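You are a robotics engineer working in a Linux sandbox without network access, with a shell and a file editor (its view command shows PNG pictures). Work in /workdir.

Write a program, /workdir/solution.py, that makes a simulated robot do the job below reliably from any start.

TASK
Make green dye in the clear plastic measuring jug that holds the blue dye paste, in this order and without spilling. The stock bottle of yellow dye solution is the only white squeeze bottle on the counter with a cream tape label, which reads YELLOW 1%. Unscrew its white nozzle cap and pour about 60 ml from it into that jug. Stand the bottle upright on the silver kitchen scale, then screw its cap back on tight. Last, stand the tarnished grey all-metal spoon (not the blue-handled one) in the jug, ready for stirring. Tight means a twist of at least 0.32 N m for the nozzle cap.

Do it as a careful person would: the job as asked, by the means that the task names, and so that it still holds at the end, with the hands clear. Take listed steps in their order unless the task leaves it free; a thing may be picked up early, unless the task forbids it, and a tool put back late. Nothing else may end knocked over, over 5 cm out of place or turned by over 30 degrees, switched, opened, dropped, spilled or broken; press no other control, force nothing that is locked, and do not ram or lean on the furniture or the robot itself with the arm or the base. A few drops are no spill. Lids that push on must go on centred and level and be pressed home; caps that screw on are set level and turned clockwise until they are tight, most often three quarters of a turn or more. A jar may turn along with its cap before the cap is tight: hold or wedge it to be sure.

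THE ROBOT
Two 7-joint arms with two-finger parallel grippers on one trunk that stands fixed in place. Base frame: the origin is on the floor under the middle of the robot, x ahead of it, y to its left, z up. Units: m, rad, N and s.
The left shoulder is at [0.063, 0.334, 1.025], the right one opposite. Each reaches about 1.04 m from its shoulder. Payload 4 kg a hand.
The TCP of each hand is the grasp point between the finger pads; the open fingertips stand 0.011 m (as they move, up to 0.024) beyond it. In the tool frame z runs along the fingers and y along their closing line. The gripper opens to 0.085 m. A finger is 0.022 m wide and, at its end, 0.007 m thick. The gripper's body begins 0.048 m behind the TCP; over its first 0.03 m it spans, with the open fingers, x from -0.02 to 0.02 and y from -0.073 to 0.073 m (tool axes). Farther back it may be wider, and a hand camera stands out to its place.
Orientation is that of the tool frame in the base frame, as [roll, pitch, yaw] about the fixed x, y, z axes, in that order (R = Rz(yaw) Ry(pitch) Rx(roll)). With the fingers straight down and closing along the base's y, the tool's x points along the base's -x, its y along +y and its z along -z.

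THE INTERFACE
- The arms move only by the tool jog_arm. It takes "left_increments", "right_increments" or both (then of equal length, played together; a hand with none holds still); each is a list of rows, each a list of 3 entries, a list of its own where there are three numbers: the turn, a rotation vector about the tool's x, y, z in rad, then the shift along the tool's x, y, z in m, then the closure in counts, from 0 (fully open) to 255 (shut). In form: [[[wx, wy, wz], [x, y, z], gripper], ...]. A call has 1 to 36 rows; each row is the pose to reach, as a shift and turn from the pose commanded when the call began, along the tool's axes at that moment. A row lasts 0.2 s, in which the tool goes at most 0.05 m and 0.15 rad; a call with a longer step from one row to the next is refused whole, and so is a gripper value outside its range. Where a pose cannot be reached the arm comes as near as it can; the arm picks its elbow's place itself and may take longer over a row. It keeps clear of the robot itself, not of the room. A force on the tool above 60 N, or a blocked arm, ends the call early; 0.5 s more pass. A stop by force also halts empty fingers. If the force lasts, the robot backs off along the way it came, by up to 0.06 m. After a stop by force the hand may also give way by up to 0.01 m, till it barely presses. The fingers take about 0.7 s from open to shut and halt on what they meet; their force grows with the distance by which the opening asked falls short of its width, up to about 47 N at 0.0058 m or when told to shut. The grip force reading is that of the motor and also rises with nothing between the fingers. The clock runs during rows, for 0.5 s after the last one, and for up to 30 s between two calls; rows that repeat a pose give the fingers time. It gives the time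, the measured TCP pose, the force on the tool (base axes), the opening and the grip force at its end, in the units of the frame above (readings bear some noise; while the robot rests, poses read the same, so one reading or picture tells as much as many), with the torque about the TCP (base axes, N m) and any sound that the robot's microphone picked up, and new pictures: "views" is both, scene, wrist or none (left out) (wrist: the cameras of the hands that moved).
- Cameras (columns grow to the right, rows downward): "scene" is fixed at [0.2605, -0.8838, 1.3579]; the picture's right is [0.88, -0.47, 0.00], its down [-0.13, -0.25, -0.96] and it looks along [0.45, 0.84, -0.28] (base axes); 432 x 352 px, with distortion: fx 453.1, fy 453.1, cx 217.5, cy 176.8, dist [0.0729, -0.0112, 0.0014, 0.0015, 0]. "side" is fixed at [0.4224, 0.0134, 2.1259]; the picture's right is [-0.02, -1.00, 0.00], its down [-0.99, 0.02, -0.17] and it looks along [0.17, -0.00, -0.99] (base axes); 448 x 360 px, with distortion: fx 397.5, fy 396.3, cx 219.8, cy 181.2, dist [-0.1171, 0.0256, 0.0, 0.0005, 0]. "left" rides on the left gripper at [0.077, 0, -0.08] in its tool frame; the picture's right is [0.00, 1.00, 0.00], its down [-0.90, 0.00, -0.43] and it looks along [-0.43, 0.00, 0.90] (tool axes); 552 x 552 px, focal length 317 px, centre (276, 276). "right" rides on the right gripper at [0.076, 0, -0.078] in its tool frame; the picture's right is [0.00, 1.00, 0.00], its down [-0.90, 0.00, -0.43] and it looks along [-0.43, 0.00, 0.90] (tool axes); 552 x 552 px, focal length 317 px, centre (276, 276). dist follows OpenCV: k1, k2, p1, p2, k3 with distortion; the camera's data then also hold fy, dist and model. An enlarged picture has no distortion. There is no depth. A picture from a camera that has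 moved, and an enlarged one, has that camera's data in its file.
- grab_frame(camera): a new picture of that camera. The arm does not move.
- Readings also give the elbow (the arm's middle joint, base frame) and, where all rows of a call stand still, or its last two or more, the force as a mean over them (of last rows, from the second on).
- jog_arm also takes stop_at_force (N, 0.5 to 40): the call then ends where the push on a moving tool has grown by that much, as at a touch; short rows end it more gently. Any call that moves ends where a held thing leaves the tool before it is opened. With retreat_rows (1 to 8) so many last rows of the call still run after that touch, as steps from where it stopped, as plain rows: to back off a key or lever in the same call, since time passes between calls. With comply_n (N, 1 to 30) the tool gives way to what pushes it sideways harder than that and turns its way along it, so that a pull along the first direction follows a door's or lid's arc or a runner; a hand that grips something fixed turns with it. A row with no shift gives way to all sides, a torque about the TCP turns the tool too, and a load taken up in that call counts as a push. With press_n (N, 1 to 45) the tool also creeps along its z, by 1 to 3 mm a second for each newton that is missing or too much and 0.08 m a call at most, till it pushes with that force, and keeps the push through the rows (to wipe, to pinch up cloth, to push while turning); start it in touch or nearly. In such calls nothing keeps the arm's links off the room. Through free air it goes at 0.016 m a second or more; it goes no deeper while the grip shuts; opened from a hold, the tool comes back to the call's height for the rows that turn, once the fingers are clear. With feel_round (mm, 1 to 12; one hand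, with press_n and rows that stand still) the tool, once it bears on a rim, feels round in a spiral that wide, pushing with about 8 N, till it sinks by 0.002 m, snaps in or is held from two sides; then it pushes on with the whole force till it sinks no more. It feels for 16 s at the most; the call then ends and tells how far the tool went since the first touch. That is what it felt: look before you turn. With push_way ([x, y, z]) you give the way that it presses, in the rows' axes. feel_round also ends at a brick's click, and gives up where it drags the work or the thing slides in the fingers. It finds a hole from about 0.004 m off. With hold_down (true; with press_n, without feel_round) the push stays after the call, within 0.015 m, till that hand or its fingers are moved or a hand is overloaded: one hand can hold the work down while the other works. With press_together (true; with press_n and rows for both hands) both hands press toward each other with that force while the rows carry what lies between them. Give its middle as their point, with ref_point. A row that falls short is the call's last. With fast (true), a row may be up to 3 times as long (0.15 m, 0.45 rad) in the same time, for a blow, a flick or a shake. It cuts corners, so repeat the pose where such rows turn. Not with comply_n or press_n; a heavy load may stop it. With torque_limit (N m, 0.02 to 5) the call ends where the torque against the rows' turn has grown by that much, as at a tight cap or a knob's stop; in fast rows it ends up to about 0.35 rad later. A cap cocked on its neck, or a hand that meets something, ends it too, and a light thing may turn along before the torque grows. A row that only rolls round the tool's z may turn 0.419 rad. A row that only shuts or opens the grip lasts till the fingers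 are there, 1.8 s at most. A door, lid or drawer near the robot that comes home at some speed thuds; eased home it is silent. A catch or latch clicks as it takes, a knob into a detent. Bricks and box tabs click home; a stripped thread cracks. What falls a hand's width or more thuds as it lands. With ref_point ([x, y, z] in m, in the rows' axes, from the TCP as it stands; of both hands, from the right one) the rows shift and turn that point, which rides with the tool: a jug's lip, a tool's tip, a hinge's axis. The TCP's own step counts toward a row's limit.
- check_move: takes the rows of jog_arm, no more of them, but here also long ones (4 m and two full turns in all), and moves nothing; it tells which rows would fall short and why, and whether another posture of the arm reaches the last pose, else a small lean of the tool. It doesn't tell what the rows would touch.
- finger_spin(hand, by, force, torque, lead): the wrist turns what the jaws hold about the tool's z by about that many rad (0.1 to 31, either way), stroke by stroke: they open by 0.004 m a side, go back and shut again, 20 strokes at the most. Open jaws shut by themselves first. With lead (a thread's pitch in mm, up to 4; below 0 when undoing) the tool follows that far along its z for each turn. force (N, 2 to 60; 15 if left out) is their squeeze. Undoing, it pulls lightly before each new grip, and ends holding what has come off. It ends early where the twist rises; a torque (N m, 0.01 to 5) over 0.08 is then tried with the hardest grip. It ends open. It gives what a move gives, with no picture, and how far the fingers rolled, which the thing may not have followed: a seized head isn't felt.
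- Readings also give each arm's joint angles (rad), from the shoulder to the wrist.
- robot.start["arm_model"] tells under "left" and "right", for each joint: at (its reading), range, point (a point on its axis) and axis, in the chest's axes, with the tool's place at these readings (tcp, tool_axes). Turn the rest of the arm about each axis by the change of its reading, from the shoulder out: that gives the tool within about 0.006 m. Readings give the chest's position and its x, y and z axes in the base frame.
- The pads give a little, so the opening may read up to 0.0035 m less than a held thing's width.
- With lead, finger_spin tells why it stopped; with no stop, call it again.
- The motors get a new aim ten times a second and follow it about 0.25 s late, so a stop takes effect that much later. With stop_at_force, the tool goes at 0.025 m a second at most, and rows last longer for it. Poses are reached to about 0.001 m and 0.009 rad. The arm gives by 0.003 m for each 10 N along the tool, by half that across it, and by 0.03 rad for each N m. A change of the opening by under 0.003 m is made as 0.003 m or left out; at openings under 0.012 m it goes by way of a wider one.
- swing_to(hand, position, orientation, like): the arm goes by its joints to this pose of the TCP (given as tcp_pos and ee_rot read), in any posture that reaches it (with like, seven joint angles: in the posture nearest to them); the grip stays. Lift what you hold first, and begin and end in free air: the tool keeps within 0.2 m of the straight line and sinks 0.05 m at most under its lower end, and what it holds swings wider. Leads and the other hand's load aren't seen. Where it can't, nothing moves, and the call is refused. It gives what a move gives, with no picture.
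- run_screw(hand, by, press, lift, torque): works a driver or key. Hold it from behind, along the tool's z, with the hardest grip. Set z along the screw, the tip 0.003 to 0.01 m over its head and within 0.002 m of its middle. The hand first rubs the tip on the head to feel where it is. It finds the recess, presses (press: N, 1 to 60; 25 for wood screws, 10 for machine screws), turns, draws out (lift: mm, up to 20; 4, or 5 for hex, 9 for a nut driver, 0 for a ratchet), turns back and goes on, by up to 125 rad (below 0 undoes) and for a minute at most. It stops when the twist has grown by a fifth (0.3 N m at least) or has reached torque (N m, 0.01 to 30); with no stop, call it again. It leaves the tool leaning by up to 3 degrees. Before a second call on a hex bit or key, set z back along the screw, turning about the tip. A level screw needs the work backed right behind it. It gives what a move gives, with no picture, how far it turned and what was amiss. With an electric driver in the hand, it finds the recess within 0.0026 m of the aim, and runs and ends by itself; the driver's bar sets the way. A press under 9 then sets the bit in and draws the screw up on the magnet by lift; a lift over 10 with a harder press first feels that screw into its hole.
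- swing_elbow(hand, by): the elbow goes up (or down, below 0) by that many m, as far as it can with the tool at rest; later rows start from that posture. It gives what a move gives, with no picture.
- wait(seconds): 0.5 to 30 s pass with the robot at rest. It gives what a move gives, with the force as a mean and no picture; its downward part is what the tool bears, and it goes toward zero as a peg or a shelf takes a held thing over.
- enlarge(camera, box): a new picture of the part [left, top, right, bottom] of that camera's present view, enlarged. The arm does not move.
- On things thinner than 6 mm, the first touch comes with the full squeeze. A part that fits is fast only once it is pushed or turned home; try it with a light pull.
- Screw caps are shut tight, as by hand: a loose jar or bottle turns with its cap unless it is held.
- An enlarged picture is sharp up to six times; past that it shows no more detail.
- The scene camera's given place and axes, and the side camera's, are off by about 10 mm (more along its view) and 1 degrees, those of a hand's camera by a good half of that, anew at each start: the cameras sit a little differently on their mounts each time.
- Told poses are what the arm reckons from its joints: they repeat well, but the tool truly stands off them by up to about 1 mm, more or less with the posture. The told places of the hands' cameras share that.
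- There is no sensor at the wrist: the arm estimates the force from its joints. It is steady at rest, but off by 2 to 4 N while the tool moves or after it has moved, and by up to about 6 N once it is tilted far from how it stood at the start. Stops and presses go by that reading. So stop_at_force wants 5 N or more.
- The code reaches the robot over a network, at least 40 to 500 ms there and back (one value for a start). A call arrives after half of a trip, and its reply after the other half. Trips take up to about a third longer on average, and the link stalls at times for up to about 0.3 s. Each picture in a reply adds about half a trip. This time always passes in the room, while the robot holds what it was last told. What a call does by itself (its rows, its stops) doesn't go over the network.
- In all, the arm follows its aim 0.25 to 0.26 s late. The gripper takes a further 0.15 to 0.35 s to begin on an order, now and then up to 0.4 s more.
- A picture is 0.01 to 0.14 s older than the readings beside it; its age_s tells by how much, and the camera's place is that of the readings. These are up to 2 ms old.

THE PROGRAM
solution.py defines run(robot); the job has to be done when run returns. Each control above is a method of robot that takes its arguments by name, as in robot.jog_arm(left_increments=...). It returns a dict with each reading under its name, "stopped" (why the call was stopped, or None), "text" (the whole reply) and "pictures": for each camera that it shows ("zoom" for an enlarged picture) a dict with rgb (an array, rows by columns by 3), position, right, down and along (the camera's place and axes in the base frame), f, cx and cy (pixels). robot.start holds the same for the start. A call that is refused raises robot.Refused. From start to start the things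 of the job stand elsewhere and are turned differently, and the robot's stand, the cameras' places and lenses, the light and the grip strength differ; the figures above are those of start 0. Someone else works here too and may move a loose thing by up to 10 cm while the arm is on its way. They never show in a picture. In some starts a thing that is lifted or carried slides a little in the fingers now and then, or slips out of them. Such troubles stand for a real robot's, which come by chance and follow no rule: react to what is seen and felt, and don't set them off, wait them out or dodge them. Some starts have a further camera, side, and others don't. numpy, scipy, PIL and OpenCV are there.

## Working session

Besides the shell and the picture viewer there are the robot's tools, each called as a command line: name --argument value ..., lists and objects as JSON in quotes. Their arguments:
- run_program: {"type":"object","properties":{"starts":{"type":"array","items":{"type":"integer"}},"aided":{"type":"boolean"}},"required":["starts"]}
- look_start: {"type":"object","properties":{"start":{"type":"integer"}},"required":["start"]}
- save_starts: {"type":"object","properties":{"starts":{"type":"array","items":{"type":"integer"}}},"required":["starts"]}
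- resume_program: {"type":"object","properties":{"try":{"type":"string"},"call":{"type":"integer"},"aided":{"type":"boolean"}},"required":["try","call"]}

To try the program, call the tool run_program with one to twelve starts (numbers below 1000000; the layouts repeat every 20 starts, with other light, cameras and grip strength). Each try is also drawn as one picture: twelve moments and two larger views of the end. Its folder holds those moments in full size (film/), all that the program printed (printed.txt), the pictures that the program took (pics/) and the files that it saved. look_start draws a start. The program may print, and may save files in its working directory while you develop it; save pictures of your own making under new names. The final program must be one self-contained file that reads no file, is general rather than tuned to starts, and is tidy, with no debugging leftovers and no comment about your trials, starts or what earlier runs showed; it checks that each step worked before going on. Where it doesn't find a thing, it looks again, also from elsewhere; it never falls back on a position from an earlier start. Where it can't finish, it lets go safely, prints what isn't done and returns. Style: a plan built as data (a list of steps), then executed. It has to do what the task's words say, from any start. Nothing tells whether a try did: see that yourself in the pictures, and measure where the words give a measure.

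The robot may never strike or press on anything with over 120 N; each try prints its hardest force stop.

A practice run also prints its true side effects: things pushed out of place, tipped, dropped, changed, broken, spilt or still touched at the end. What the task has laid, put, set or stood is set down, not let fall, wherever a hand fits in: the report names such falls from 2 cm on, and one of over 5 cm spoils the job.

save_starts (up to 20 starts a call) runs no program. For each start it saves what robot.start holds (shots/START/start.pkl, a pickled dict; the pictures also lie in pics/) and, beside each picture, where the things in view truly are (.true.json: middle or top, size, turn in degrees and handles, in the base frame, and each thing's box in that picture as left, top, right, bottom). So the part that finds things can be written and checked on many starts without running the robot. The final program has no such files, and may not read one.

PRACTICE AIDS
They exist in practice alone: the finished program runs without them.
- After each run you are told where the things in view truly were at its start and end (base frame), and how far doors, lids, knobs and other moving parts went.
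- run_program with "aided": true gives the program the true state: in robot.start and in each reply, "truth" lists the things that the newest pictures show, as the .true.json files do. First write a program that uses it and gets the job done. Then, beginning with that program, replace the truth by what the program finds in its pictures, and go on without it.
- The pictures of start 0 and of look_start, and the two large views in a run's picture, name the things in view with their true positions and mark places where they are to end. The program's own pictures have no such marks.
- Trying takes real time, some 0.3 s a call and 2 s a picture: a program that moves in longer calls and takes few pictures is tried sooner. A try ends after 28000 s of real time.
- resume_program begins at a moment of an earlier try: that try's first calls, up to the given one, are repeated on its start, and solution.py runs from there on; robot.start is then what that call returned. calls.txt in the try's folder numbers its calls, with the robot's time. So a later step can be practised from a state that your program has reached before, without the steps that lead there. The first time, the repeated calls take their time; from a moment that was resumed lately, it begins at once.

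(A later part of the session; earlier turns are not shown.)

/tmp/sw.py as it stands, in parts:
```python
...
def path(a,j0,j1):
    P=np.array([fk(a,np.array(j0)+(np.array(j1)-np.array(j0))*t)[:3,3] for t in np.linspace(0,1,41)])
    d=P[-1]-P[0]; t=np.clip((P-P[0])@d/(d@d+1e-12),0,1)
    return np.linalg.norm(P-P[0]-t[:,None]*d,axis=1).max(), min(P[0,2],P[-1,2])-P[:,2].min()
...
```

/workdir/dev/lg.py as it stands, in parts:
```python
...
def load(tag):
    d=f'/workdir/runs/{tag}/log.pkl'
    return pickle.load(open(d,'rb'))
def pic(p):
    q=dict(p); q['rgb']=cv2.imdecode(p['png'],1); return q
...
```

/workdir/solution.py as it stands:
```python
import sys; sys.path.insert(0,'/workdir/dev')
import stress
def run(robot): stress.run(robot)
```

run_program --starts '[648316,61,62,63,64,65,66,67,68,69,70,71]' --aided true

```text
start 648316: the program ran to its end; ended at 307 s after 143 calls; force stops 0; side effects: none; picture: runs/036_start648316/film.png
truly, at the start (base frame, m): dye stock bottle middle [0.665, -0.163, 0.981], turned 173.0 degrees; plastic measuring jug middle [0.665, -0.011, 0.956], turned -149.0 degrees; kitchen scale pan top [0.748, -0.35, 0.918], turned -90.0 degrees; tarnished spoon middle [0.66, 0.378, 0.904], turned -90.0 degrees; mixing jug top [0.65, -0.02, 0.904], turned -149.0 degrees; nozzle cap middle [0.665, -0.163, 1.068], turned 173.0 degrees; blue-handled spoon middle [0.662, 0.205, 0.906], turned 73.0 degrees
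truly, at the end (base frame, m): dye stock bottle middle [0.747, -0.356, 0.999], turned 126.0 degrees; plastic measuring jug middle [0.665, -0.011, 0.956], turned -149.0 degrees; kitchen scale pan top [0.748, -0.35, 0.918], turned -90.0 degrees; tarnished spoon middle [0.66, 0.378, 0.904], turned -90.0 degrees; mixing jug top [0.65, -0.02, 0.904], turned -149.0 degrees; nozzle cap middle [0.665, -0.163, 0.917], turned -129.0 degrees; kitchen scale tare button middle [0.644, -0.405, 0.919], slid to -0.0 (shut 0.0, open 0.002); kitchen scale middle [0.73, -0.35, 0.909], turned -90.0 degrees; blue-handled spoon middle [0.662, 0.205, 0.906], turned 73.0 degrees; ringed tablespoon measure middle [0.698, 0.044, 0.905], turned 166.0 degrees
truly, parts that move: kitchen scale tare button slides from 0 (shut) to 2 (open) mm: -0 at the start, -0 to -0 on the way, -0 at the end; dial turns from 0 (shut) to 355 (open) degrees: 0 at the start, 0 to 0 on the way, 0 at the end; eighth-teaspoon measure turns from -70 (shut) to 70 (open) degrees: -0 at the start, -0 to -0 on the way, -0 at the end; spoon ring turns from -40 (shut) to 40 (open) degrees: -0 at the start, -0 to -0 on the way, -0 at the end
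MODE plain
== stopped: the cap does not go onto the neck

start 61: the program ran to its end; ended at 373 s after 186 calls; force stops 0; side effects: none; picture: runs/036_start61/film.png
truly, at the start (base frame, m): dye stock bottle middle [0.77, -0.11, 0.981], turned -79.0 degrees; plastic measuring jug middle [0.665, 0.039, 0.956], turned -149.0 degrees; kitchen scale pan top [0.748, -0.3, 0.918], turned -90.0 degrees; tarnished spoon middle [0.66, 0.428, 0.904], turned -90.0 degrees; mixing jug top [0.65, 0.03, 0.904], turned -149.0 degrees
truly, at the end (base frame, m): dye stock bottle middle [0.736, -0.296, 0.999], turned -137.0 degrees; plastic measuring jug middle [0.665, 0.039, 0.956], turned -149.0 degrees; kitchen scale pan top [0.748, -0.3, 0.918], turned -90.0 degrees; tarnished spoon middle [0.656, 0.006, 0.98], turned 105.0 degrees; mixing jug top [0.65, 0.03, 0.904], turned -149.0 degrees; nozzle cap middle [0.736, -0.296, 1.086], turned -47.0 degrees; kitchen scale tare button middle [0.644, -0.355, 0.919], slid to -0.0 (shut 0.0, open 0.002); ringed tablespoon measure middle [0.698, 0.094, 0.905], turned 166.0 degrees; blue-handled spoon middle [0.662, 0.255, 0.906], turned 73.0 degrees; kitchen scale middle [0.73, -0.3, 0.909], turned -90.0 degrees; teaspoon measure middle [0.732, 0.115, 0.902], turned 97.0 degrees; spoon ring middle [0.753, 0.092, 0.912], turned to -0.0 degrees (shut -40.0, open 40.0); eighth-teaspoon measure middle [0.803, 0.11, 0.903], turned to -0.0 degrees (shut -70.0, open 70.0); half-teaspoon measure middle [0.811, 0.037, 0.902], turned 40.0 degrees
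truly, parts that move: kitchen scale tare button slides from 0 (shut) to 2 (open) mm: -0 at the start, -0 to -0 on the way, -0 at the end; dial turns from 0 (shut) to 355 (open) degrees: 0 at the start, 0 to 0 on the way, 0 at the end; spoon ring turns from -40 (shut) to 40 (open) degrees: -0 at the start, -0 to -0 on the way, -0 at the end; eighth-teaspoon measure turns from -70 (shut) to 70 (open) degrees: -0 at the start, -0 to -0 on the way, -0 at the end
MODE right99
== done, with about 58 ml poured

start 62: the program ran to its end; ended at 348 s after 165 calls; force stops 0; side effects: none; picture: runs/036_start62/film.png
truly, at the start (base frame, m): dye stock bottle middle [0.761, -0.251, 0.981], turned 115.0 degrees; plastic measuring jug middle [0.665, -0.061, 0.956], turned -149.0 degrees; kitchen scale pan top [0.748, -0.4, 0.918], turned -90.0 degrees; tarnished spoon middle [0.659, 0.404, 0.904], turned 89.0 degrees; mixing jug top [0.65, -0.07, 0.904], turned -149.0 degrees; blue-handled spoon middle [0.662, 0.155, 0.906], turned 73.0 degrees; ringed tablespoon measure middle [0.698, -0.006, 0.905], turned 166.0 degrees
truly, at the end (base frame, m): dye stock bottle middle [0.736, -0.397, 0.999], turned 79.0 degrees; plastic measuring jug middle [0.665, -0.061, 0.956], turned -149.0 degrees; kitchen scale pan top [0.748, -0.4, 0.918], turned -90.0 degrees; tarnished spoon middle [0.655, -0.091, 0.979], turned 105.0 degrees; mixing jug top [0.65, -0.07, 0.904], turned -149.0 degrees; nozzle cap middle [0.736, -0.397, 1.086], turned 101.0 degrees; blue-handled spoon middle [0.662, 0.155, 0.906], turned 73.0 degrees; kitchen scale tare button middle [0.644, -0.455, 0.919], slid to -0.0 (shut 0.0, open 0.002); ringed tablespoon measure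 middle [0.698, -0.006, 0.905], turned 166.0 degrees; teaspoon measure middle [0.732, 0.015, 0.902], turned 97.0 degrees; kitchen scale middle [0.73, -0.4, 0.909], turned -90.0 degrees; spoon ring middle [0.753, -0.008, 0.912], turned to -0.0 degrees (shut -40.0, open 40.0); eighth-teaspoon measure middle [0.803, 0.01, 0.903], turned to -0.0 degrees (shut -70.0, open 70.0); glass measuring cup middle [0.794, 0.312, 0.943], turned -50.0 degrees
truly, parts that move: kitchen scale tare button slides from 0 (shut) to 2 (open) mm: -0 at the start, -0 to -0 on the way, -0 at the end; dial turns from 0 (shut) to 355 (open) degrees: 0 at the start, 0 to 0 on the way, 0 at the end; eighth-teaspoon measure turns from -70 (shut) to 70 (open) degrees: -0 at the start, -0 to -0 on the way, -0 at the end; spoon ring turns from -40 (shut) to 40 (open) degrees: -0 at the start, -0 to -0 on the way, -0 at the end
MODE right99
== done, with about 62 ml poured

start 63: the program ran to its end; ended at 381 s after 171 calls; force stops 0; side effects: none; picture: runs/036_start63/film.png
truly, at the start (base frame, m): dye stock bottle middle [0.592, -0.205, 0.981], turned 165.0 degrees; plastic measuring jug middle [0.565, -0.011, 0.956], turned -149.0 degrees; kitchen scale pan top [0.648, -0.35, 0.918], turned -90.0 degrees; tarnished spoon middle [0.56, 0.378, 0.904], turned -90.0 degrees; mixing jug top [0.55, -0.02, 0.904], turned -149.0 degrees; nozzle cap middle [0.592, -0.205, 1.068], turned 165.0 degrees; ringed tablespoon measure middle [0.598, 0.044, 0.905], turned 166.0 degrees; blue-handled spoon middle [0.562, 0.205, 0.906], turned 73.0 degrees; teaspoon measure middle [0.632, 0.065, 0.902], turned 97.0 degrees; spoon ring middle [0.653, 0.042, 0.912], turned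 to -0.0 degrees (shut -40.0, open 40.0); kitchen scale tare button middle [0.544, -0.405, 0.919], slid to -0.0 (shut 0.0, open 0.002)
truly, at the end (base frame, m): dye stock bottle middle [0.636, -0.351, 0.999], turned 122.0 degrees; plastic measuring jug middle [0.565, -0.011, 0.956], turned -149.0 degrees; kitchen scale pan top [0.648, -0.35, 0.918], turned -90.0 degrees; tarnished spoon middle [0.555, -0.044, 0.98], turned 107.0 degrees; mixing jug top [0.55, -0.02, 0.904], turned -149.0 degrees; nozzle cap middle [0.636, -0.351, 1.086], turned 174.0 degrees; ringed tablespoon measure middle [0.598, 0.044, 0.905], turned 166.0 degrees; blue-handled spoon middle [0.562, 0.205, 0.906], turned 73.0 degrees; teaspoon measure middle [0.632, 0.065, 0.902], turned 97.0 degrees; spoon ring middle [0.653, 0.042, 0.912], turned to -0.0 degrees (shut -40.0, open 40.0); kitchen scale tare button middle [0.544, -0.405, 0.919], slid to -0.0 (shut 0.0, open 0.002); eighth-teaspoon measure middle [0.703, 0.06, 0.903], turned to -0.0 degrees (shut -70.0, open 70.0); kitchen scale middle [0.63, -0.35, 0.909], turned -90.0 degrees; half-teaspoon measure middle [0.711, -0.013, 0.902], turned 40.0 degrees; squeeze bottle middle [0.801, 0.181, 0.981], turned -70.0 degrees; glass measuring cup middle [0.694, 0.362, 0.943], turned -50.0 degrees
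truly, parts that move: spoon ring turns from -40 (shut) to 40 (open) degrees: -0 at the start, -0 to -0 on the way, -0 at the end; kitchen scale tare button slides from 0 (shut) to 2 (open) mm: -0 at the start, -0 to -0 on the way, -0 at the end; eighth-teaspoon measure turns from -70 (shut) to 70 (open) degrees: -0 at the start, -0 to -0 on the way, -0 at the end; dial turns from 0 (shut) to 355 (open) degrees: 0 at the start, 0 to 0 on the way, 0 at the end
MODE blind
== done, with about 62 ml poured

start 64: the program ran to its end; ended at 472 s after 170 calls; force stops 0; side effects: none; picture: runs/036_start64/film.png
truly, at the start (base frame, m): dye stock bottle middle [0.59, -0.154, 0.981], turned 150.0 degrees; plastic measuring jug middle [0.565, -0.011, 0.956], turned -149.0 degrees; kitchen scale pan top [0.648, -0.35, 0.918], turned -90.0 degrees; tarnished spoon middle [0.526, 0.515, 0.904], turned -94.0 degrees; mixing jug top [0.55, -0.02, 0.904], turned -149.0 degrees; nozzle cap middle [0.59, -0.154, 1.068], turned 150.0 degrees; blue-handled spoon middle [0.562, 0.205, 0.906], turned 73.0 degrees; ringed tablespoon measure middle [0.598, 0.044, 0.905], turned 166.0 degrees; teaspoon measure middle [0.632, 0.065, 0.902], turned 97.0 degrees; kitchen scale tare button middle [0.544, -0.405, 0.919], slid to -0.0 (shut 0.0, open 0.002)
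truly, at the end (base frame, m): dye stock bottle middle [0.592, -0.153, 0.981], turned 157.0 degrees; plastic measuring jug middle [0.565, -0.011, 0.956], turned -149.0 degrees; kitchen scale pan top [0.648, -0.35, 0.918], turned -90.0 degrees; tarnished spoon middle [0.526, 0.515, 0.904], turned -94.0 degrees; mixing jug top [0.55, -0.02, 0.904], turned -149.0 degrees; kitchen scale tare button middle [0.544, -0.405, 0.919], slid to -0.0 (shut 0.0, open 0.002); nozzle cap middle [0.638, -0.35, 0.935], turned -154.0 degrees; kitchen scale middle [0.63, -0.35, 0.909], turned -90.0 degrees; blue-handled spoon middle [0.562, 0.205, 0.906], turned 73.0 degrees; glass measuring cup middle [0.694, 0.362, 0.943], turned -50.0 degrees; narrow powder spatula middle [0.741, -0.12, 0.904], turned -87.0 degrees; paper towel middle [0.757, -0.14, 0.9], its own corners [[0.669, -0.056, 0.9], [0.696, -0.245, 0.9], [0.845, -0.223, 0.9], [0.818, -0.035, 0.9]], 100% lying open
truly, parts that move: kitchen scale tare button slides from 0 (shut) to 2 (open) mm: -0 at the start, -0 to -0 on the way, -0 at the end; dial turns from 0 (shut) to 355 (open) degrees: 0 at the start, 0 to 0 on the way, 0 at the end; spoon ring turns from -40 (shut) to 40 (open) degrees: -0 at the start, -0 to -0 on the way, -0 at the end; eighth-teaspoon measure turns from -70 (shut) to 70 (open) degrees: -0 at the start, -0 to -0 on the way, -0 at the end
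MODE left99
== stopped: the bottle has slipped
== stopped: the bottle has slipped
== stopped: the level in the bottle cannot be seen

start 65: the program ran to its end; ended at 239 s after 91 calls; force stops 0; side effects: none; picture: runs/036_start65/film.png
truly, at the start (base frame, m): dye stock bottle middle [0.707, -0.204, 0.981], turned 115.0 degrees; plastic measuring jug middle [0.665, -0.011, 0.956], turned -149.0 degrees; kitchen scale pan top [0.748, -0.35, 0.918], turned -90.0 degrees; tarnished spoon middle [0.66, 0.378, 0.904], turned -90.0 degrees; mixing jug top [0.65, -0.02, 0.904], turned -149.0 degrees; nozzle cap middle [0.707, -0.204, 1.068], turned 115.0 degrees; blue-handled spoon middle [0.662, 0.205, 0.906], turned 73.0 degrees
truly, at the end (base frame, m): dye stock bottle middle [0.708, -0.206, 0.981], turned 114.0 degrees; plastic measuring jug middle [0.665, -0.011, 0.956], turned -149.0 degrees; kitchen scale pan top [0.748, -0.35, 0.918], turned -90.0 degrees; tarnished spoon middle [0.66, 0.378, 0.904], turned -90.0 degrees; mixing jug top [0.65, -0.02, 0.904], turned -149.0 degrees; kitchen scale tare button middle [0.644, -0.405, 0.919], slid to -0.0 (shut 0.0, open 0.002); nozzle cap middle [0.741, -0.353, 0.935], turned 174.0 degrees; kitchen scale middle [0.73, -0.35, 0.909], turned -90.0 degrees; blue-handled spoon middle [0.662, 0.205, 0.906], turned 73.0 degrees
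truly, parts that move: kitchen scale tare button slides from 0 (shut) to 2 (open) mm: -0 at the start, -0 to -0 on the way, -0 at the end; dial turns from 0 (shut) to 355 (open) degrees: 0 at the start, 0 to 0 on the way, 0 at the end; eighth-teaspoon measure turns from -70 (shut) to 70 (open) degrees: -0 at the start, -0 to -0 on the way, -0 at the end; spoon ring turns from -40 (shut) to 40 (open) degrees: -0 at the start, -0 to -0 on the way, -0 at the end; top tool chest drawer slides from 0 (shut) to 475 (open) mm: 0 at the start, 0 to 0 on the way, 0 at the end
MODE left80
== stopped: the level in the bottle cannot be seen

start 66: the program ran to its end; ended at 224 s after 70 calls; force stops 0; side effects: none; picture: runs/036_start66/film.png
truly, at the start (base frame, m): dye stock bottle middle [0.674, -0.155, 0.981], turned -23.0 degrees; plastic measuring jug middle [0.615, 0.039, 0.956], turned -149.0 degrees; kitchen scale pan top [0.698, -0.3, 0.918], turned -90.0 degrees; tarnished spoon middle [0.61, 0.428, 0.904], turned -90.0 degrees; mixing jug top [0.6, 0.03, 0.904], turned -149.0 degrees; nozzle cap middle [0.674, -0.155, 1.068], turned -23.0 degrees; ringed tablespoon measure middle [0.648, 0.094, 0.905], turned 166.0 degrees; blue-handled spoon middle [0.612, 0.255, 0.906], turned 73.0 degrees
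truly, at the end (base frame, m): dye stock bottle middle [0.674, -0.154, 0.981], turned -23.0 degrees; plastic measuring jug middle [0.615, 0.039, 0.956], turned -149.0 degrees; kitchen scale pan top [0.698, -0.3, 0.918], turned -90.0 degrees; tarnished spoon middle [0.61, 0.428, 0.904], turned -90.0 degrees; mixing jug top [0.6, 0.03, 0.904], turned -149.0 degrees; kitchen scale tare button middle [0.594, -0.355, 0.919], slid to -0.0 (shut 0.0, open 0.002); ringed tablespoon measure middle [0.648, 0.094, 0.905], turned 166.0 degrees; blue-handled spoon middle [0.612, 0.255, 0.906], turned 73.0 degrees; nozzle cap middle [0.674, -0.154, 1.068], turned -23.0 degrees; teaspoon measure middle [0.682, 0.115, 0.902], turned 97.0 degrees; spoon ring middle [0.703, 0.092, 0.912], turned to -0.0 degrees (shut -40.0, open 40.0); kitchen scale middle [0.68, -0.3, 0.909], turned -90.0 degrees; eighth-teaspoon measure middle [0.753, 0.11, 0.903], turned to -0.0 degrees (shut -70.0, open 70.0); half-teaspoon measure middle [0.761, 0.037, 0.902], turned 40.0 degrees; squeeze bottle middle [0.851, 0.231, 0.981], turned -70.0 degrees
truly, parts that move: kitchen scale tare button slides from 0 (shut) to 2 (open) mm: -0 at the start, -0 to -0 on the way, -0 at the end; dial turns from 0 (shut) to 355 (open) degrees: 0 at the start, 0 to 0 on the way, 0 at the end; spoon ring turns from -40 (shut) to 40 (open) degrees: -0 at the start, -0 to -0 on the way, -0 at the end; eighth-teaspoon measure turns from -70 (shut) to 70 (open) degrees: -0 at the start, -0 to -0 on the way, -0 at the end
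MODE left99
== stopped: the bottle could not be gripped

start 67: the program ran to its end; ended at 364 s after 165 calls; force stops 0; side effects: none; picture: runs/036_start67/film.png
truly, at the start (base frame, m): dye stock bottle middle [0.583, -0.156, 0.981], turned -46.0 degrees; plastic measuring jug middle [0.615, -0.011, 0.956], turned -149.0 degrees; kitchen scale pan top [0.698, -0.35, 0.918], turned -90.0 degrees; tarnished spoon middle [0.61, 0.378, 0.904], turned -90.0 degrees; mixing jug top [0.6, -0.02, 0.904], turned -149.0 degrees; nozzle cap middle [0.583, -0.156, 1.068], turned -46.0 degrees; blue-handled spoon middle [0.612, 0.205, 0.906], turned 73.0 degrees; ringed tablespoon measure middle [0.648, 0.044, 0.905], turned 166.0 degrees; teaspoon measure middle [0.682, 0.065, 0.902], turned 97.0 degrees
truly, at the end (base frame, m): dye stock bottle middle [0.688, -0.351, 0.999], turned -87.0 degrees; plastic measuring jug middle [0.615, -0.011, 0.956], turned -149.0 degrees; kitchen scale pan top [0.698, -0.35, 0.918], turned -90.0 degrees; tarnished spoon middle [0.605, -0.041, 0.979], turned 105.0 degrees; mixing jug top [0.6, -0.02, 0.904], turned -149.0 degrees; nozzle cap middle [0.688, -0.351, 1.086], turned -34.0 degrees; ringed tablespoon measure middle [0.648, 0.044, 0.905], turned 166.0 degrees; blue-handled spoon middle [0.612, 0.205, 0.906], turned 73.0 degrees; kitchen scale tare button middle [0.594, -0.405, 0.919], slid to -0.0 (shut 0.0, open 0.002); teaspoon measure middle [0.682, 0.065, 0.902], turned 97.0 degrees; spoon ring middle [0.703, 0.042, 0.912], turned to -0.0 degrees (shut -40.0, open 40.0); kitchen scale middle [0.68, -0.35, 0.909], turned -90.0 degrees; eighth-teaspoon measure middle [0.753, 0.06,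 0.903], turned to -0.0 degrees (shut -70.0, open 70.0); half-teaspoon measure middle [0.761, -0.013, 0.902], turned 40.0 degrees; squeeze bottle middle [0.851, 0.181, 0.981], turned -70.0 degrees; glass measuring cup middle [0.744, 0.362, 0.943], turned -50.0 degrees
truly, parts that move: dial turns from 0 (shut) to 355 (open) degrees: 0 at the start, 0 to 0 on the way, 0 at the end; kitchen scale tare button slides from 0 (shut) to 2 (open) mm: -0 at the start, -0 to -0 on the way, -0 at the end; spoon ring turns from -40 (shut) to 40 (open) degrees: -0 at the start, -0 to -0 on the way, -0 at the end; eighth-teaspoon measure turns from -70 (shut) to 70 (open) degrees: -0 at the start, -0 to -0 on the way, -0 at the end
MODE blind
== done, with about 60 ml poured

start 68: the program ran to its end; ended at 365 s after 171 calls; force stops 0; side effects: none; picture: runs/036_start68/film.png
truly, at the start (base frame, m): dye stock bottle middle [0.741, -0.2, 0.981], turned -177.0 degrees; plastic measuring jug middle [0.665, -0.011, 0.956], turned -149.0 degrees; kitchen scale pan top [0.748, -0.35, 0.918], turned -90.0 degrees; tarnished spoon middle [0.646, 0.448, 0.904], turned 80.0 degrees; mixing jug top [0.65, -0.02, 0.904], turned -149.0 degrees; nozzle cap middle [0.741, -0.2, 1.068], turned -177.0 degrees; blue-handled spoon middle [0.662, 0.205, 0.906], turned 73.0 degrees; ringed tablespoon measure middle [0.698, 0.044, 0.905], turned 166.0 degrees
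truly, at the end (base frame, m): dye stock bottle middle [0.742, -0.355, 0.999], turned 152.0 degrees; plastic measuring jug middle [0.665, -0.011, 0.956], turned -149.0 degrees; kitchen scale pan top [0.748, -0.35, 0.918], turned -90.0 degrees; tarnished spoon middle [0.655, -0.041, 0.979], turned 104.0 degrees; mixing jug top [0.65, -0.02, 0.904], turned -149.0 degrees; nozzle cap middle [0.742, -0.355, 1.086], turned -163.0 degrees; blue-handled spoon middle [0.662, 0.205, 0.906], turned 73.0 degrees; ringed tablespoon measure middle [0.698, 0.044, 0.905], turned 166.0 degrees; kitchen scale tare button middle [0.644, -0.405, 0.919], slid to -0.0 (shut 0.0, open 0.002); teaspoon measure middle [0.732, 0.065, 0.902], turned 97.0 degrees; kitchen scale middle [0.73, -0.35, 0.909], turned -90.0 degrees; spoon ring middle [0.753, 0.042, 0.912], turned to -0.0 degrees (shut -40.0, open 40.0); eighth-teaspoon measure middle [0.803, 0.06, 0.903], turned to -0.0 degrees (shut -70.0, open 70.0); half-teaspoon measure middle [0.811, -0.013, 0.902], turned 40.0 degrees
truly, parts that move: kitchen scale tare button slides from 0 (shut) to 2 (open) mm: -0 at the start, -0 to -0 on the way, -0 at the end; dial turns from 0 (shut) to 355 (open) degrees: 0 at the start, 0 to 0 on the way, 0 at the end; spoon ring turns from -40 (shut) to 40 (open) degrees: -0 at the start, -0 to -0 on the way, -0 at the end; eighth-teaspoon measure turns from -70 (shut) to 70 (open) degrees: -0 at the start, -0 to -0 on the way, -0 at the end
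MODE miss
== done, with about 58 ml poured

start 69: the program ran to its end; ended at 233 s after 91 calls; force stops 0; side effects: none; picture: runs/036_start69/film.png
truly, at the start (base frame, m): dye stock bottle middle [0.586, -0.207, 0.981], turned -16.0 degrees; plastic measuring jug middle [0.615, -0.011, 0.956], turned -149.0 degrees; kitchen scale pan top [0.698, -0.35, 0.918], turned -90.0 degrees; tarnished spoon middle [0.592, 0.442, 0.904], turned -85.0 degrees; mixing jug top [0.6, -0.02, 0.904], turned -149.0 degrees; nozzle cap middle [0.586, -0.207, 1.068], turned -16.0 degrees; blue-handled spoon middle [0.612, 0.205, 0.906], turned 73.0 degrees; ringed tablespoon measure middle [0.648, 0.044, 0.905], turned 166.0 degrees
truly, at the end (base frame, m): dye stock bottle middle [0.587, -0.208, 0.981], turned -25.0 degrees; plastic measuring jug middle [0.615, -0.011, 0.956], turned -149.0 degrees; kitchen scale pan top [0.698, -0.35, 0.918], turned -90.0 degrees; tarnished spoon middle [0.592, 0.442, 0.904], turned -85.0 degrees; mixing jug top [0.6, -0.02, 0.904], turned -149.0 degrees; kitchen scale tare button middle [0.594, -0.405, 0.919], slid to -0.0 (shut 0.0, open 0.002); nozzle cap middle [0.685, -0.347, 0.935], turned 50.0 degrees; kitchen scale middle [0.68, -0.35, 0.909], turned -90.0 degrees; blue-handled spoon middle [0.612, 0.205, 0.906], turned 73.0 degrees
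truly, parts that move: kitchen scale tare button slides from 0 (shut) to 2 (open) mm: -0 at the start, -0 to -0 on the way, -0 at the end; dial turns from 0 (shut) to 355 (open) degrees: 0 at the start, 0 to 0 on the way, 0 at the end; spoon ring turns from -40 (shut) to 40 (open) degrees: -0 at the start, -0 to -0 on the way, -0 at the end; eighth-teaspoon measure turns from -70 (shut) to 70 (open) degrees: -0 at the start, -0 to -0 on the way, -0 at the end
MODE right99
== stopped: the jug was not found

start 70: the program ran to its end; ended at 334 s after 147 calls; force stops 0; side effects: none; picture: runs/036_start70/film.png
truly, at the start (base frame, m): dye stock bottle middle [0.66, -0.105, 0.981], turned 6.0 degrees; plastic measuring jug middle [0.665, 0.039, 0.956], turned -149.0 degrees; kitchen scale pan top [0.748, -0.3, 0.918], turned -90.0 degrees; tarnished spoon middle [0.644, 0.469, 0.904], turned -63.0 degrees; mixing jug top [0.65, 0.03, 0.904], turned -149.0 degrees; nozzle cap middle [0.66, -0.105, 1.068], turned 6.0 degrees
truly, at the end (base frame, m): dye stock bottle middle [0.66, -0.103, 0.981], turned 7.0 degrees; plastic measuring jug middle [0.665, 0.039, 0.956], turned -149.0 degrees; kitchen scale pan top [0.748, -0.3, 0.918], turned -90.0 degrees; tarnished spoon middle [0.644, 0.469, 0.904], turned -63.0 degrees; mixing jug top [0.65, 0.03, 0.904], turned -149.0 degrees; kitchen scale tare button middle [0.644, -0.355, 0.919], slid to -0.0 (shut 0.0, open 0.002); nozzle cap middle [0.741, -0.3, 0.935], turned 57.0 degrees; kitchen scale middle [0.73, -0.3, 0.909], turned -90.0 degrees; blue-handled spoon middle [0.662, 0.255, 0.906], turned 73.0 degrees
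truly, parts that move: dial turns from 0 (shut) to 355 (open) degrees: 0 at the start, 0 to 0 on the way, 0 at the end; kitchen scale tare button slides from 0 (shut) to 2 (open) mm: -0 at the start, -0 to -0 on the way, -0 at the end; eighth-teaspoon measure turns from -70 (shut) to 70 (open) degrees: -0 at the start, -0 to -0 on the way, -0 at the end; spoon ring turns from -40 (shut) to 40 (open) degrees: -0 at the start, -0 to -0 on the way, -0 at the end
MODE left80
== stopped: the bottle has slipped
== stopped: the bottle has slipped
== stopped: the level in the bottle cannot be seen

start 71: the program ran to its end; ended at 426 s after 177 calls; force stops 0; side effects: none; picture: runs/036_start71/film.png
truly, at the start (base frame, m): dye stock bottle middle [0.588, -0.154, 0.981], turned 143.0 degrees; plastic measuring jug middle [0.615, -0.011, 0.956], turned -149.0 degrees; kitchen scale pan top [0.698, -0.35, 0.918], turned -90.0 degrees; tarnished spoon middle [0.61, 0.378, 0.904], turned -90.0 degrees; mixing jug top [0.6, -0.02, 0.904], turned -149.0 degrees; nozzle cap middle [0.588, -0.154, 1.068], turned 143.0 degrees; blue-handled spoon middle [0.612, 0.205, 0.906], turned 73.0 degrees; ringed tablespoon measure middle [0.648, 0.044, 0.905], turned 166.0 degrees
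truly, at the end (base frame, m): dye stock bottle middle [0.688, -0.35, 0.999], turned 62.0 degrees; plastic measuring jug middle [0.615, -0.011, 0.956], turned -149.0 degrees; kitchen scale pan top [0.698, -0.35, 0.918], turned -90.0 degrees; tarnished spoon middle [0.605, -0.041, 0.979], turned 104.0 degrees; mixing jug top [0.6, -0.02, 0.904], turned -149.0 degrees; nozzle cap middle [0.688, -0.35, 1.086], turned 140.0 degrees; ringed tablespoon measure middle [0.648, 0.044, 0.905], turned 166.0 degrees; blue-handled spoon middle [0.612, 0.205, 0.906], turned 73.0 degrees; kitchen scale tare button middle [0.594, -0.405, 0.919], slid to -0.0 (shut 0.0, open 0.002); teaspoon measure middle [0.682, 0.065, 0.902], turned 97.0 degrees; spoon ring middle [0.703, 0.042, 0.912], turned to -0.0 degrees (shut -40.0, open 40.0); kitchen scale middle [0.68, -0.35, 0.909], turned -90.0 degrees; eighth-teaspoon measure middle [0.753, 0.06, 0.903], turned to -0.0 degrees (shut -70.0, open 70.0); half-teaspoon measure middle [0.761, -0.013, 0.902], turned 40.0 degrees; squeeze bottle middle [0.851, 0.181, 0.981], turned -70.0 degrees; glass measuring cup middle [0.744, 0.362, 0.943], turned -50.0 degrees
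truly, parts that move: kitchen scale tare button slides from 0 (shut) to 2 (open) mm: -0 at the start, -0 to -0 on the way, -0 at the end; dial turns from 0 (shut) to 355 (open) degrees: 0 at the start, 0 to 0 on the way, 0 at the end; spoon ring turns from -40 (shut) to 40 (open) degrees: -0 at the start, -0 to -0 on the way, -0 at the end; eighth-teaspoon measure turns from -70 (shut) to 70 (open) degrees: -0 at the start, -0 to -0 on the way, -0 at the end
MODE miss
== done, with about 58 ml poured
```

```bash
cd /workdir; cp dev/final_v28.py solution.py; sed -n 1,200p runs/036_start648316/lines.txt | cut -c1-170 | tail -62; for s in 61 62 68 71 63; do echo; echo $s; grep -A14 "screw its cap on" runs/036_start$s/lines.txt | cut -c1-140 | head -14; done
```

```text
 63   158  held bottle [-1.2  0.7 -0.4] [-0.4 -1.5 -0.1]
 65   163  bottle fits [0.84, 0.84, 0.84, 0.85, 0.4, 0.23, 0.28, 0.26]
 65   163  held bottle [-1.2  0.8 -0.3] [-0.3 -1.6  0.1]
 70   169  bottle fits [0.84, 0.84, 0.84, 0.86, 0.4, 0.4, 0.29, 0.25]
 70   169  held bottle [-1.7  0.5 -0.3] [-0.4 -1.3 -0.1]
 70   169  level [(152.5, 0.045)] noise 0.0011
 72   174  bottle fits [0.82, 0.82, 0.83, 0.83, 0.81, 0.34, 0.32, 0.24]
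 72   174  held bottle [-1.6 -0.4 -0.4] [-0.4 -2.3  0.5]
 75   183  tilt 86.51 reached 86.40
 78   192  bottle fits [0.84, 0.84, 0.84, 0.86, 0.41, 0.36, 0.31, 0.2]
 78   192  held bottle [-1.5  0.4 -0.2] [-0.3 -1.5 -0.5]
 78   192  level [(100.0, 0.045)] noise 0.0008
 78   192 == the bottle held 152 ml and now holds 100 ml
 78   192  full 152.5 now 100.0 poured 52.5 lag 2.99
 80   197  bottle fits [0.79, 0.79, 0.79, 0.8, 0.78, 0.31, 0.3, 0.18]
 80   197  held bottle [-1.5 -0.5 -0.5] [-0.3 -2.4 -0. ]
 83   206  tilt 87.10 reached 86.91
 86   214  bottle fits [0.83, 0.83, 0.83, 0.83, 0.41, 0.41, 0.3, 0.2]
 86   214  held bottle [-1.7  0.8 -0.4] [-0.3 -1.4 -0.5]
 86   214  level [(90.5, 0.045)] noise 0.0013
 86   214 == the bottle held 152 ml and now holds 90 ml
 86   214  full 152.5 now 90.5 poured 62.0 lag 2.61
 86   214 == stand the bottle on the scale
 88   217  approach -40.0 merit 0.030
 90   218  bottle fits [0.83, 0.83, 0.83, 0.39, 0.4, 0.4, 0.25, 0.23]
 90   218  held bottle [-1.7  0.8 -0.2] [-0.2 -1.4  0.1]
 92   224  bottle fits [0.82, 0.82, 0.82, 0.42, 0.35, 0.26, 0.3, 0.24]
 92   224  held bottle [-1.7  0.8  0. ] [-0.3 -2.3  0.4]
 95   228  bottle fits [0.74, 0.74, 0.74, 0.74, 0.23, 0.29, 0.32, 0.25]
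 95   228  held bottle [-1.8  0.6 -0.1] [-0.4 -2.6  0.1]
 97   232  left stopped: stopped in row 9 (left hand): the force on the tool changed by as much as was asked; the commanded pose now lies on the row's line, as far along 
 97   232  touched True at -0.3 mm
100   235  bottle fits [0.8, 0.8, 0.8, 0.72, 0.28, 0.4, 0.34, 0.2]
100   235  stands [ 0.7404 -0.3508  0.9177] lean 0.4
103   239  standing bottle [0.52, 0.51, 0.77, 0.77, 0.77, 0.8, 0.8, 0.39, 0.43]
103   239  sight error 1.1
103   239  held bottle [-0.1  0.8  0.8] [-0.3 -1.   0. ]
103   239 == screw its cap on tight
106   244  held cap [ 4.4 -0.7  8.4] [-0.3  1.8 -0. ] 0.42
107   244  held cap [ 4.5 -0.7  8.5] [-0.9  1.5 -0. ] 0.45
107   244  neck [ 5.  -9.3  0.1] 0.45
109   249  miss [-0.   0.2 -0. ] held up [-0.  -0.4  7.7]
111   251  cap gap 5.4 0.26
111   251  held up [ 0.  -1.1  8. ]
112   253  pull lifts the left hand by 0.3
115   257  held cap [ 4.6 -0.7  8.4] [-0.6  0.9  0. ] 0.42
116   257  held cap [ 4.9 -0.6  8.8] [-3.7  2.5  0. ] 0.39
116   257  neck [0.7 0.4 0.1] 0.48
118   261  miss [ 0.7 -0.2 -0. ] held up [-0.2 -0.3  7.4]
120   263  cap gap 5.4 0.25
120   263  held up [-0.1 -0.9  7.9]
121   266  pull lifts the left hand by 0.4
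124   269  held cap [ 4.5 -1.   8.2] [-1.   1.1 -0. ] 0.38
125   269  held cap [ 4.7 -1.   9.1] [-4.5  2.  -0. ] 0.41
125   269  neck [ 0.2 -0.3  0. ] 0.47
127   273  miss [-0.1 -0.  -0. ] held up [-0.   0.2  7.5]
129   275  cap gap 5.4 0.24
129   275  held up [ 0.1 -0.8  7.9]
130   278  pull lifts the left hand by 0.4
131   279 == stopped: the cap does not go onto the neck
143   307 == not done: screw its cap on tight; let go of the bottle; pick up the grey spoon; stand the spoon in the jug; take the hands clear
rss 583 MB cpu 24

61
110   234 == screw its cap on tight
113   240  held cap [ 1.4  0.7 -0.3] [-1.6  0.5  0. ] 0.50
114   240  held cap [ 1.5  0.6 -0.3] [-1.9  0.6  0. ] 0.48
114   240  neck [-0.3  0.9 -0.1] 0.82
116   244  miss [-0.2 -0.1 -0. ] held up [ 0.4 -0.   2.2]
118   246  cap gap 4.8 0.83
118   246  held up [ 0.6 -0.2  2.1]
119   249  turned 96 twist -0.06 slack -0.24
124   260  turned 192 twist -0.07 slack -0.22
129   272  turned 287 twist 0.09 slack -0.35
134   282  turned 384 twist 0.07 slack -0.28
139   296  right stopped: stopped in row 20 (right hand): the torque grew by the amount asked; the commanded pose is now the measured one
139   296  turned 441 twist -0.08 slack -0.23
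145   307  right stopped: stopped in row 3 (right hand): the torque grew by the amount asked; the commanded pose is now the measured one

62
 95   220 == screw its cap on tight
 98   226  held cap [-0.6  2.7  0.7] [-0.8  1.3 -0. ] 0.38
 99   226  held cap [-0.2  2.8  0.6] [-4.3  1.8 -0. ] 0.38
 99   226  neck [-1.5  2.8 -0. ] 0.60
101   230  miss [ 0.6 -0.1 -0. ] held up [0.1 0.7 7.3]
103   232  cap gap 5.4 0.70
103   232  held up [ 1.2 -1.2  2.6]
104   235  turned 96 twist -0.05 slack -0.04
109   246  turned 191 twist -0.22 slack 0.01
114   257  turned 287 twist 0.14 slack -0.14
119   267  turned 382 twist 0.14 slack -0.09
124   282  right stopped: stopped in row 32 (right hand): the torque grew by the amount asked; the commanded pose is now the measured one
124   282  turned 475 twist 0.03 slack -0.09
125   284  right stopped: stopped in row 5 (right hand): the torque grew by the amount asked; the commanded pose is now the measured one

68
 94   227 == screw its cap on tight
 97   233  held cap [0.3 0.5 5.8] [ 0.5 -0.2  0. ] 0.95
 97   233  neck [ 6.6 -9.6  0. ] 1.00
 99   238  miss [-0.   0.4 -0. ] held up [-0.7  0.1  8.7]
101   240  cap gap 10.6 0.44
101   240  held up [-2.5  0.4  9.8]
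102   242  pull lifts the left hand by -0.2
105   246  held cap [ 0.3 -0.4  4.5] [-0.   0.1 -0. ] 0.95
105   246  neck [-3.5  3.7  0.2] 0.70
107   250  miss [0.7 0.3 0. ] held up [-0.9 -0.5  2.9]
109   252  cap gap 4.8 1.08
109   252  held up [-0.2  1.1  2.8]
110   254  turned 95 twist 0.11 slack -0.17
115   265  turned 191 twist 0.17 slack -0.28

71
 94   252 == screw its cap on tight
 97   259  held cap [1.2 0.1 2. ] [ 0.3 -0.3  0. ] 0.97
 97   259  neck [ 4.1 -5.8 -0.1] 1.00
 99   265  miss [-0.   0.3  0. ] held up [-0.3 -0.1  9.1]
101   267  cap gap 11.0 0.23
101   267  held up [-0.6 -3.8  9.2]
102   270  pull lifts the left hand by -0.1
105   275  held cap [-0.2 -0.4  1. ] [-0.   0.1  0. ] 0.97
105   275  neck [-4.1  4.1  0.1] 0.83
107   280  miss [-0.4 -0.4  0. ] held up [0.7 0.1 3.2]
109   282  cap gap 5.0 1.01
109   282  held up [0.9 0.  2.9]
110   286  turned 96 twist -0.07 slack 0.05
115   299  turned 192 twist 0.15 slack -0.07

63
 94   234 == screw its cap on tight
 97   240  held cap [0.  0.2 0.2] [-0.2 -0.7 -0. ] 0.86
 97   240  neck [-2.2 -0.6 -0. ] 0.88
 99   244  miss [-0.2  0.1  0. ] held up [0.7 0.1 3.7]
101   246  held up [0.8 0.  3.9]
102   249  pull lifts the left hand by 4.8
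104   253  turned 97 twist 0.20 slack -0.22
109   264  turned 192 twist 0.04 slack -0.23
114   274  turned 288 twist 0.09 slack -0.18
119   285  turned 384 twist 0.20 slack -0.18
124   299  right stopped: stopped in row 22 (right hand): the torque grew by the amount asked; the commanded pose is now the measured one
124   299  turned 446 twist -0.04 slack 0.00
130   310  right stopped: stopped in row 3 (right hand): the torque grew by the amount asked; the commanded pose is now the measured one
130   310  turned 449 twist -0.04 slack 0.02
```

```bash
cd /workdir; head -22 runs/036_start648316/lines.txt | cut -c1-150; grep -h "cap seen\|cap from" runs/02[023]_*/lines.txt | head -3; echo; for s in 65 70; do echo == $s; grep -v "held bottle" runs/036_start$s/lines.txt | sed -n '/pour 60/,$p' | cut -c1-130 | head -40; done; cat > /tmp/v.py <<'E'
import sys; sys.path.insert(0,'/workdir/dev')
from lg import *
ims=[]
for tag,hand,idx in (('036_start65','left',[-1]),('036_start70','left',[-1]),('036_start64','left',[-1]),('022_start56','left',[15]),('036_start69','right',[-4,-1]),('036_start648316','right',[-3,6])):
    L=load(tag)['log']; g=[r['pictures'][hand] for n,k,r in L if n=='grab_frame' and k['camera']==hand]
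    for i in idx: ims.append(cv2.resize(pic(g[i])['rgb'][...,::-1],(400,400),interpolation=cv2.INTER_AREA))
cv2.imwrite('/tmp/m.png',np.vstack([np.hstack(ims[:4]),np.hstack(ims[4:8])]))
E
python /tmp/v.py
```

```text
  0     0 == find the bottle, jug, scale and spoon
 20    57  10 views, 349 features, mounts [array([-2.7,  0.2,  2.8]), array([5.9, 1. , 0.4])]
 20    57  bottle at [ 0.6659 -0.1627] 0
 20    57  jug at [ 0.6488 -0.0165] -147
 20    57  scale at [ 0.7486 -0.3502] 0
 20    57  spoon at [0.6606 0.3805] -90
 20    57 == take hold of the stock bottle
 20    57  approach 5.0 merit 0.026
 24    82  bottle near [ 0.6595 -0.1626] 0.89
 26    83  bottle near [ 0.6588 -0.1627] 0.84
 29    86  standing bottle [0.45, 0.46, 0.46, 0.69, 0.7, 0.7, 0.7, 0.7, 0.7]
 29    86  sight error 1.7
 29    86  held bottle [-0.7  0.8  0.2] [ 0.1 -0.9 -0. ]
 29    86 == unscrew its cap
 32    97  cap from above [ 2.7 -3.5  0. ] 0.19
 56   149  held cap [ 4.1 -0.9  7.2] [ 0.4  1.3 -0. ] 0.42
 57   149  held cap [ 5.  -1.1  7.5] [-2.1  4.6 -0. ] 0.45
 58   151  pull lifts the left hand by 0.1
 60   153  standing bottle [0.48, 0.46, 0.5, 0.69, 0.69, 0.69, 0.69, 0.43, 0.43]
 60   153  sight error 1.5
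 60   153  held bottle [-1.2  0.5 -0.3] [-0.3 -1.4 -0. ]
 60   153 == pour 60 ml into the jug
 32   104  cap from above [2.2 0.7 0. ] 0.77
 32   107  cap from above [0.3 0.2 0. ] 0.55
 32   106  cap from above [ 2.1 -1.4  0. ] 0.61

== 65
 62   167 == pour 60 ml into the jug
 65   173  bottle fits [0.59, 0.59, 0.62, 0.4, 0.26, 0.2, 0.22, 0.23]
 67   178  bottle fits [0.65, 0.65, 0.65, 0.62, 0.23, 0.25, 0.28, 0.28]
 69   181  jug near [ 0.6473 -0.0198] 0.67
 72   185  bottle fits [0.54, 0.56, 0.55, 0.32, 0.22, 0.2, 0.2, 0.23]
 72   185  level [] noise 0.0000
 74   189  bottle fits [0.62, 0.62, 0.61, 0.4, 0.23, 0.23, 0.24, 0.24]
 74   189  level [] noise 0.0003
 74   189 == stopped: the level in the bottle cannot be seen
 90   239 == not done: pour 60 ml into the jug; stand the bottle on the scale; screw its cap on tight; let go of the bottle; pick 
rss 587 MB cpu 17
== 70
 59   152 == pour 60 ml into the jug
 62   158  bottle fits [0.21, 0.21, 0.21, 0.16, 0.17, 0.16, 0.17, 0.18]
 63   158  bottle fits [0.4, 0.4, 0.28, 0.27, 0.19, 0.19, 0.19, 0.18]
 63   158 == stopped: the bottle has slipped
 63   158 == set the bottle down
 66   171 == take hold of the stock bottle
 66   171  approach 10.0 merit 0.016
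 70   175  bottle near [ 0.6632 -0.1031] 0.63
 72   176  bottle near [ 0.6622 -0.1034] 0.57
 75   180  standing bottle [0.37, 0.43, 0.44, 0.49, 0.5, 0.5, 0.48, 0.48, 0.48]
 75   180  sight error -5.0
 75   180 == pour 60 ml into the jug
 78   184  bottle fits [0.2, 0.2, 0.2, 0.13, 0.15, 0.15, 0.16, 0.18]
 79   184  bottle fits [0.63, 0.63, 0.63, 0.63, 0.22, 0.18, 0.18, 0.18]
 81   189  bottle fits [0.44, 0.44, 0.44, 0.43, 0.29, 0.18, 0.18, 0.21]
 83   192  jug near [0.649  0.0273] 0.66
 86   196  bottle fits [0.48, 0.48, 0.48, 0.48, 0.29, 0.18, 0.16, 0.22]
 86   196  level [] noise 0.0000
 88   200  bottle fits [0.4, 0.4, 0.4, 0.4, 0.26, 0.17, 0.17, 0.24]
 89   200  bottle fits [0.39, 0.39, 0.39, 0.38, 0.25, 0.18, 0.18, 0.22]
 89   200 == stopped: the bottle has slipped
 89   200 == set the bottle down
 95   221 == take hold of the stock bottle
 95   221  approach 10.0 merit 0.013
 99   224  bottle near [ 0.6622 -0.1025] 0.67
101   226  bottle near [ 0.6632 -0.1026] 0.46
108   244  bottle at [ 0.6602 -0.1038] 0
108   244  approach 7.5 merit 0.014
112   258  bottle near [ 0.6624 -0.1027] 0.65
114   260  bottle near [ 0.663  -0.1029] 0.57
117   264  standing bottle [0.35, 0.42, 0.4, 0.49, 0.5, 0.5, 0.43, 0.43, 0.43]
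117   264  sight error -5.2
117   264 == pour 60 ml into the jug
120   268  bottle fits [0.33, 0.34, 0.34, 0.33, 0.17, 0.18, 0.18, 0.18]
121   268  bottle fits [0.49, 0.48, 0.31, 0.23, 0.23, 0.18, 0.18, 0.18]
123   273  bottle fits [0.49, 0.49, 0.49, 0.33, 0.2, 0.2, 0.15, 0.23]
125   276  jug near [0.6494 0.0277] 0.66
128   280  bottle fits [0.61, 0.61, 0.61, 0.61, 0.23, 0.2, 0.18, 0.25]
128   280  level [] noise 0.0000
130   283  bottle fits [0.36, 0.36, 0.31, 0.35, 0.18, 0.2, 0.18, 0.21]
```

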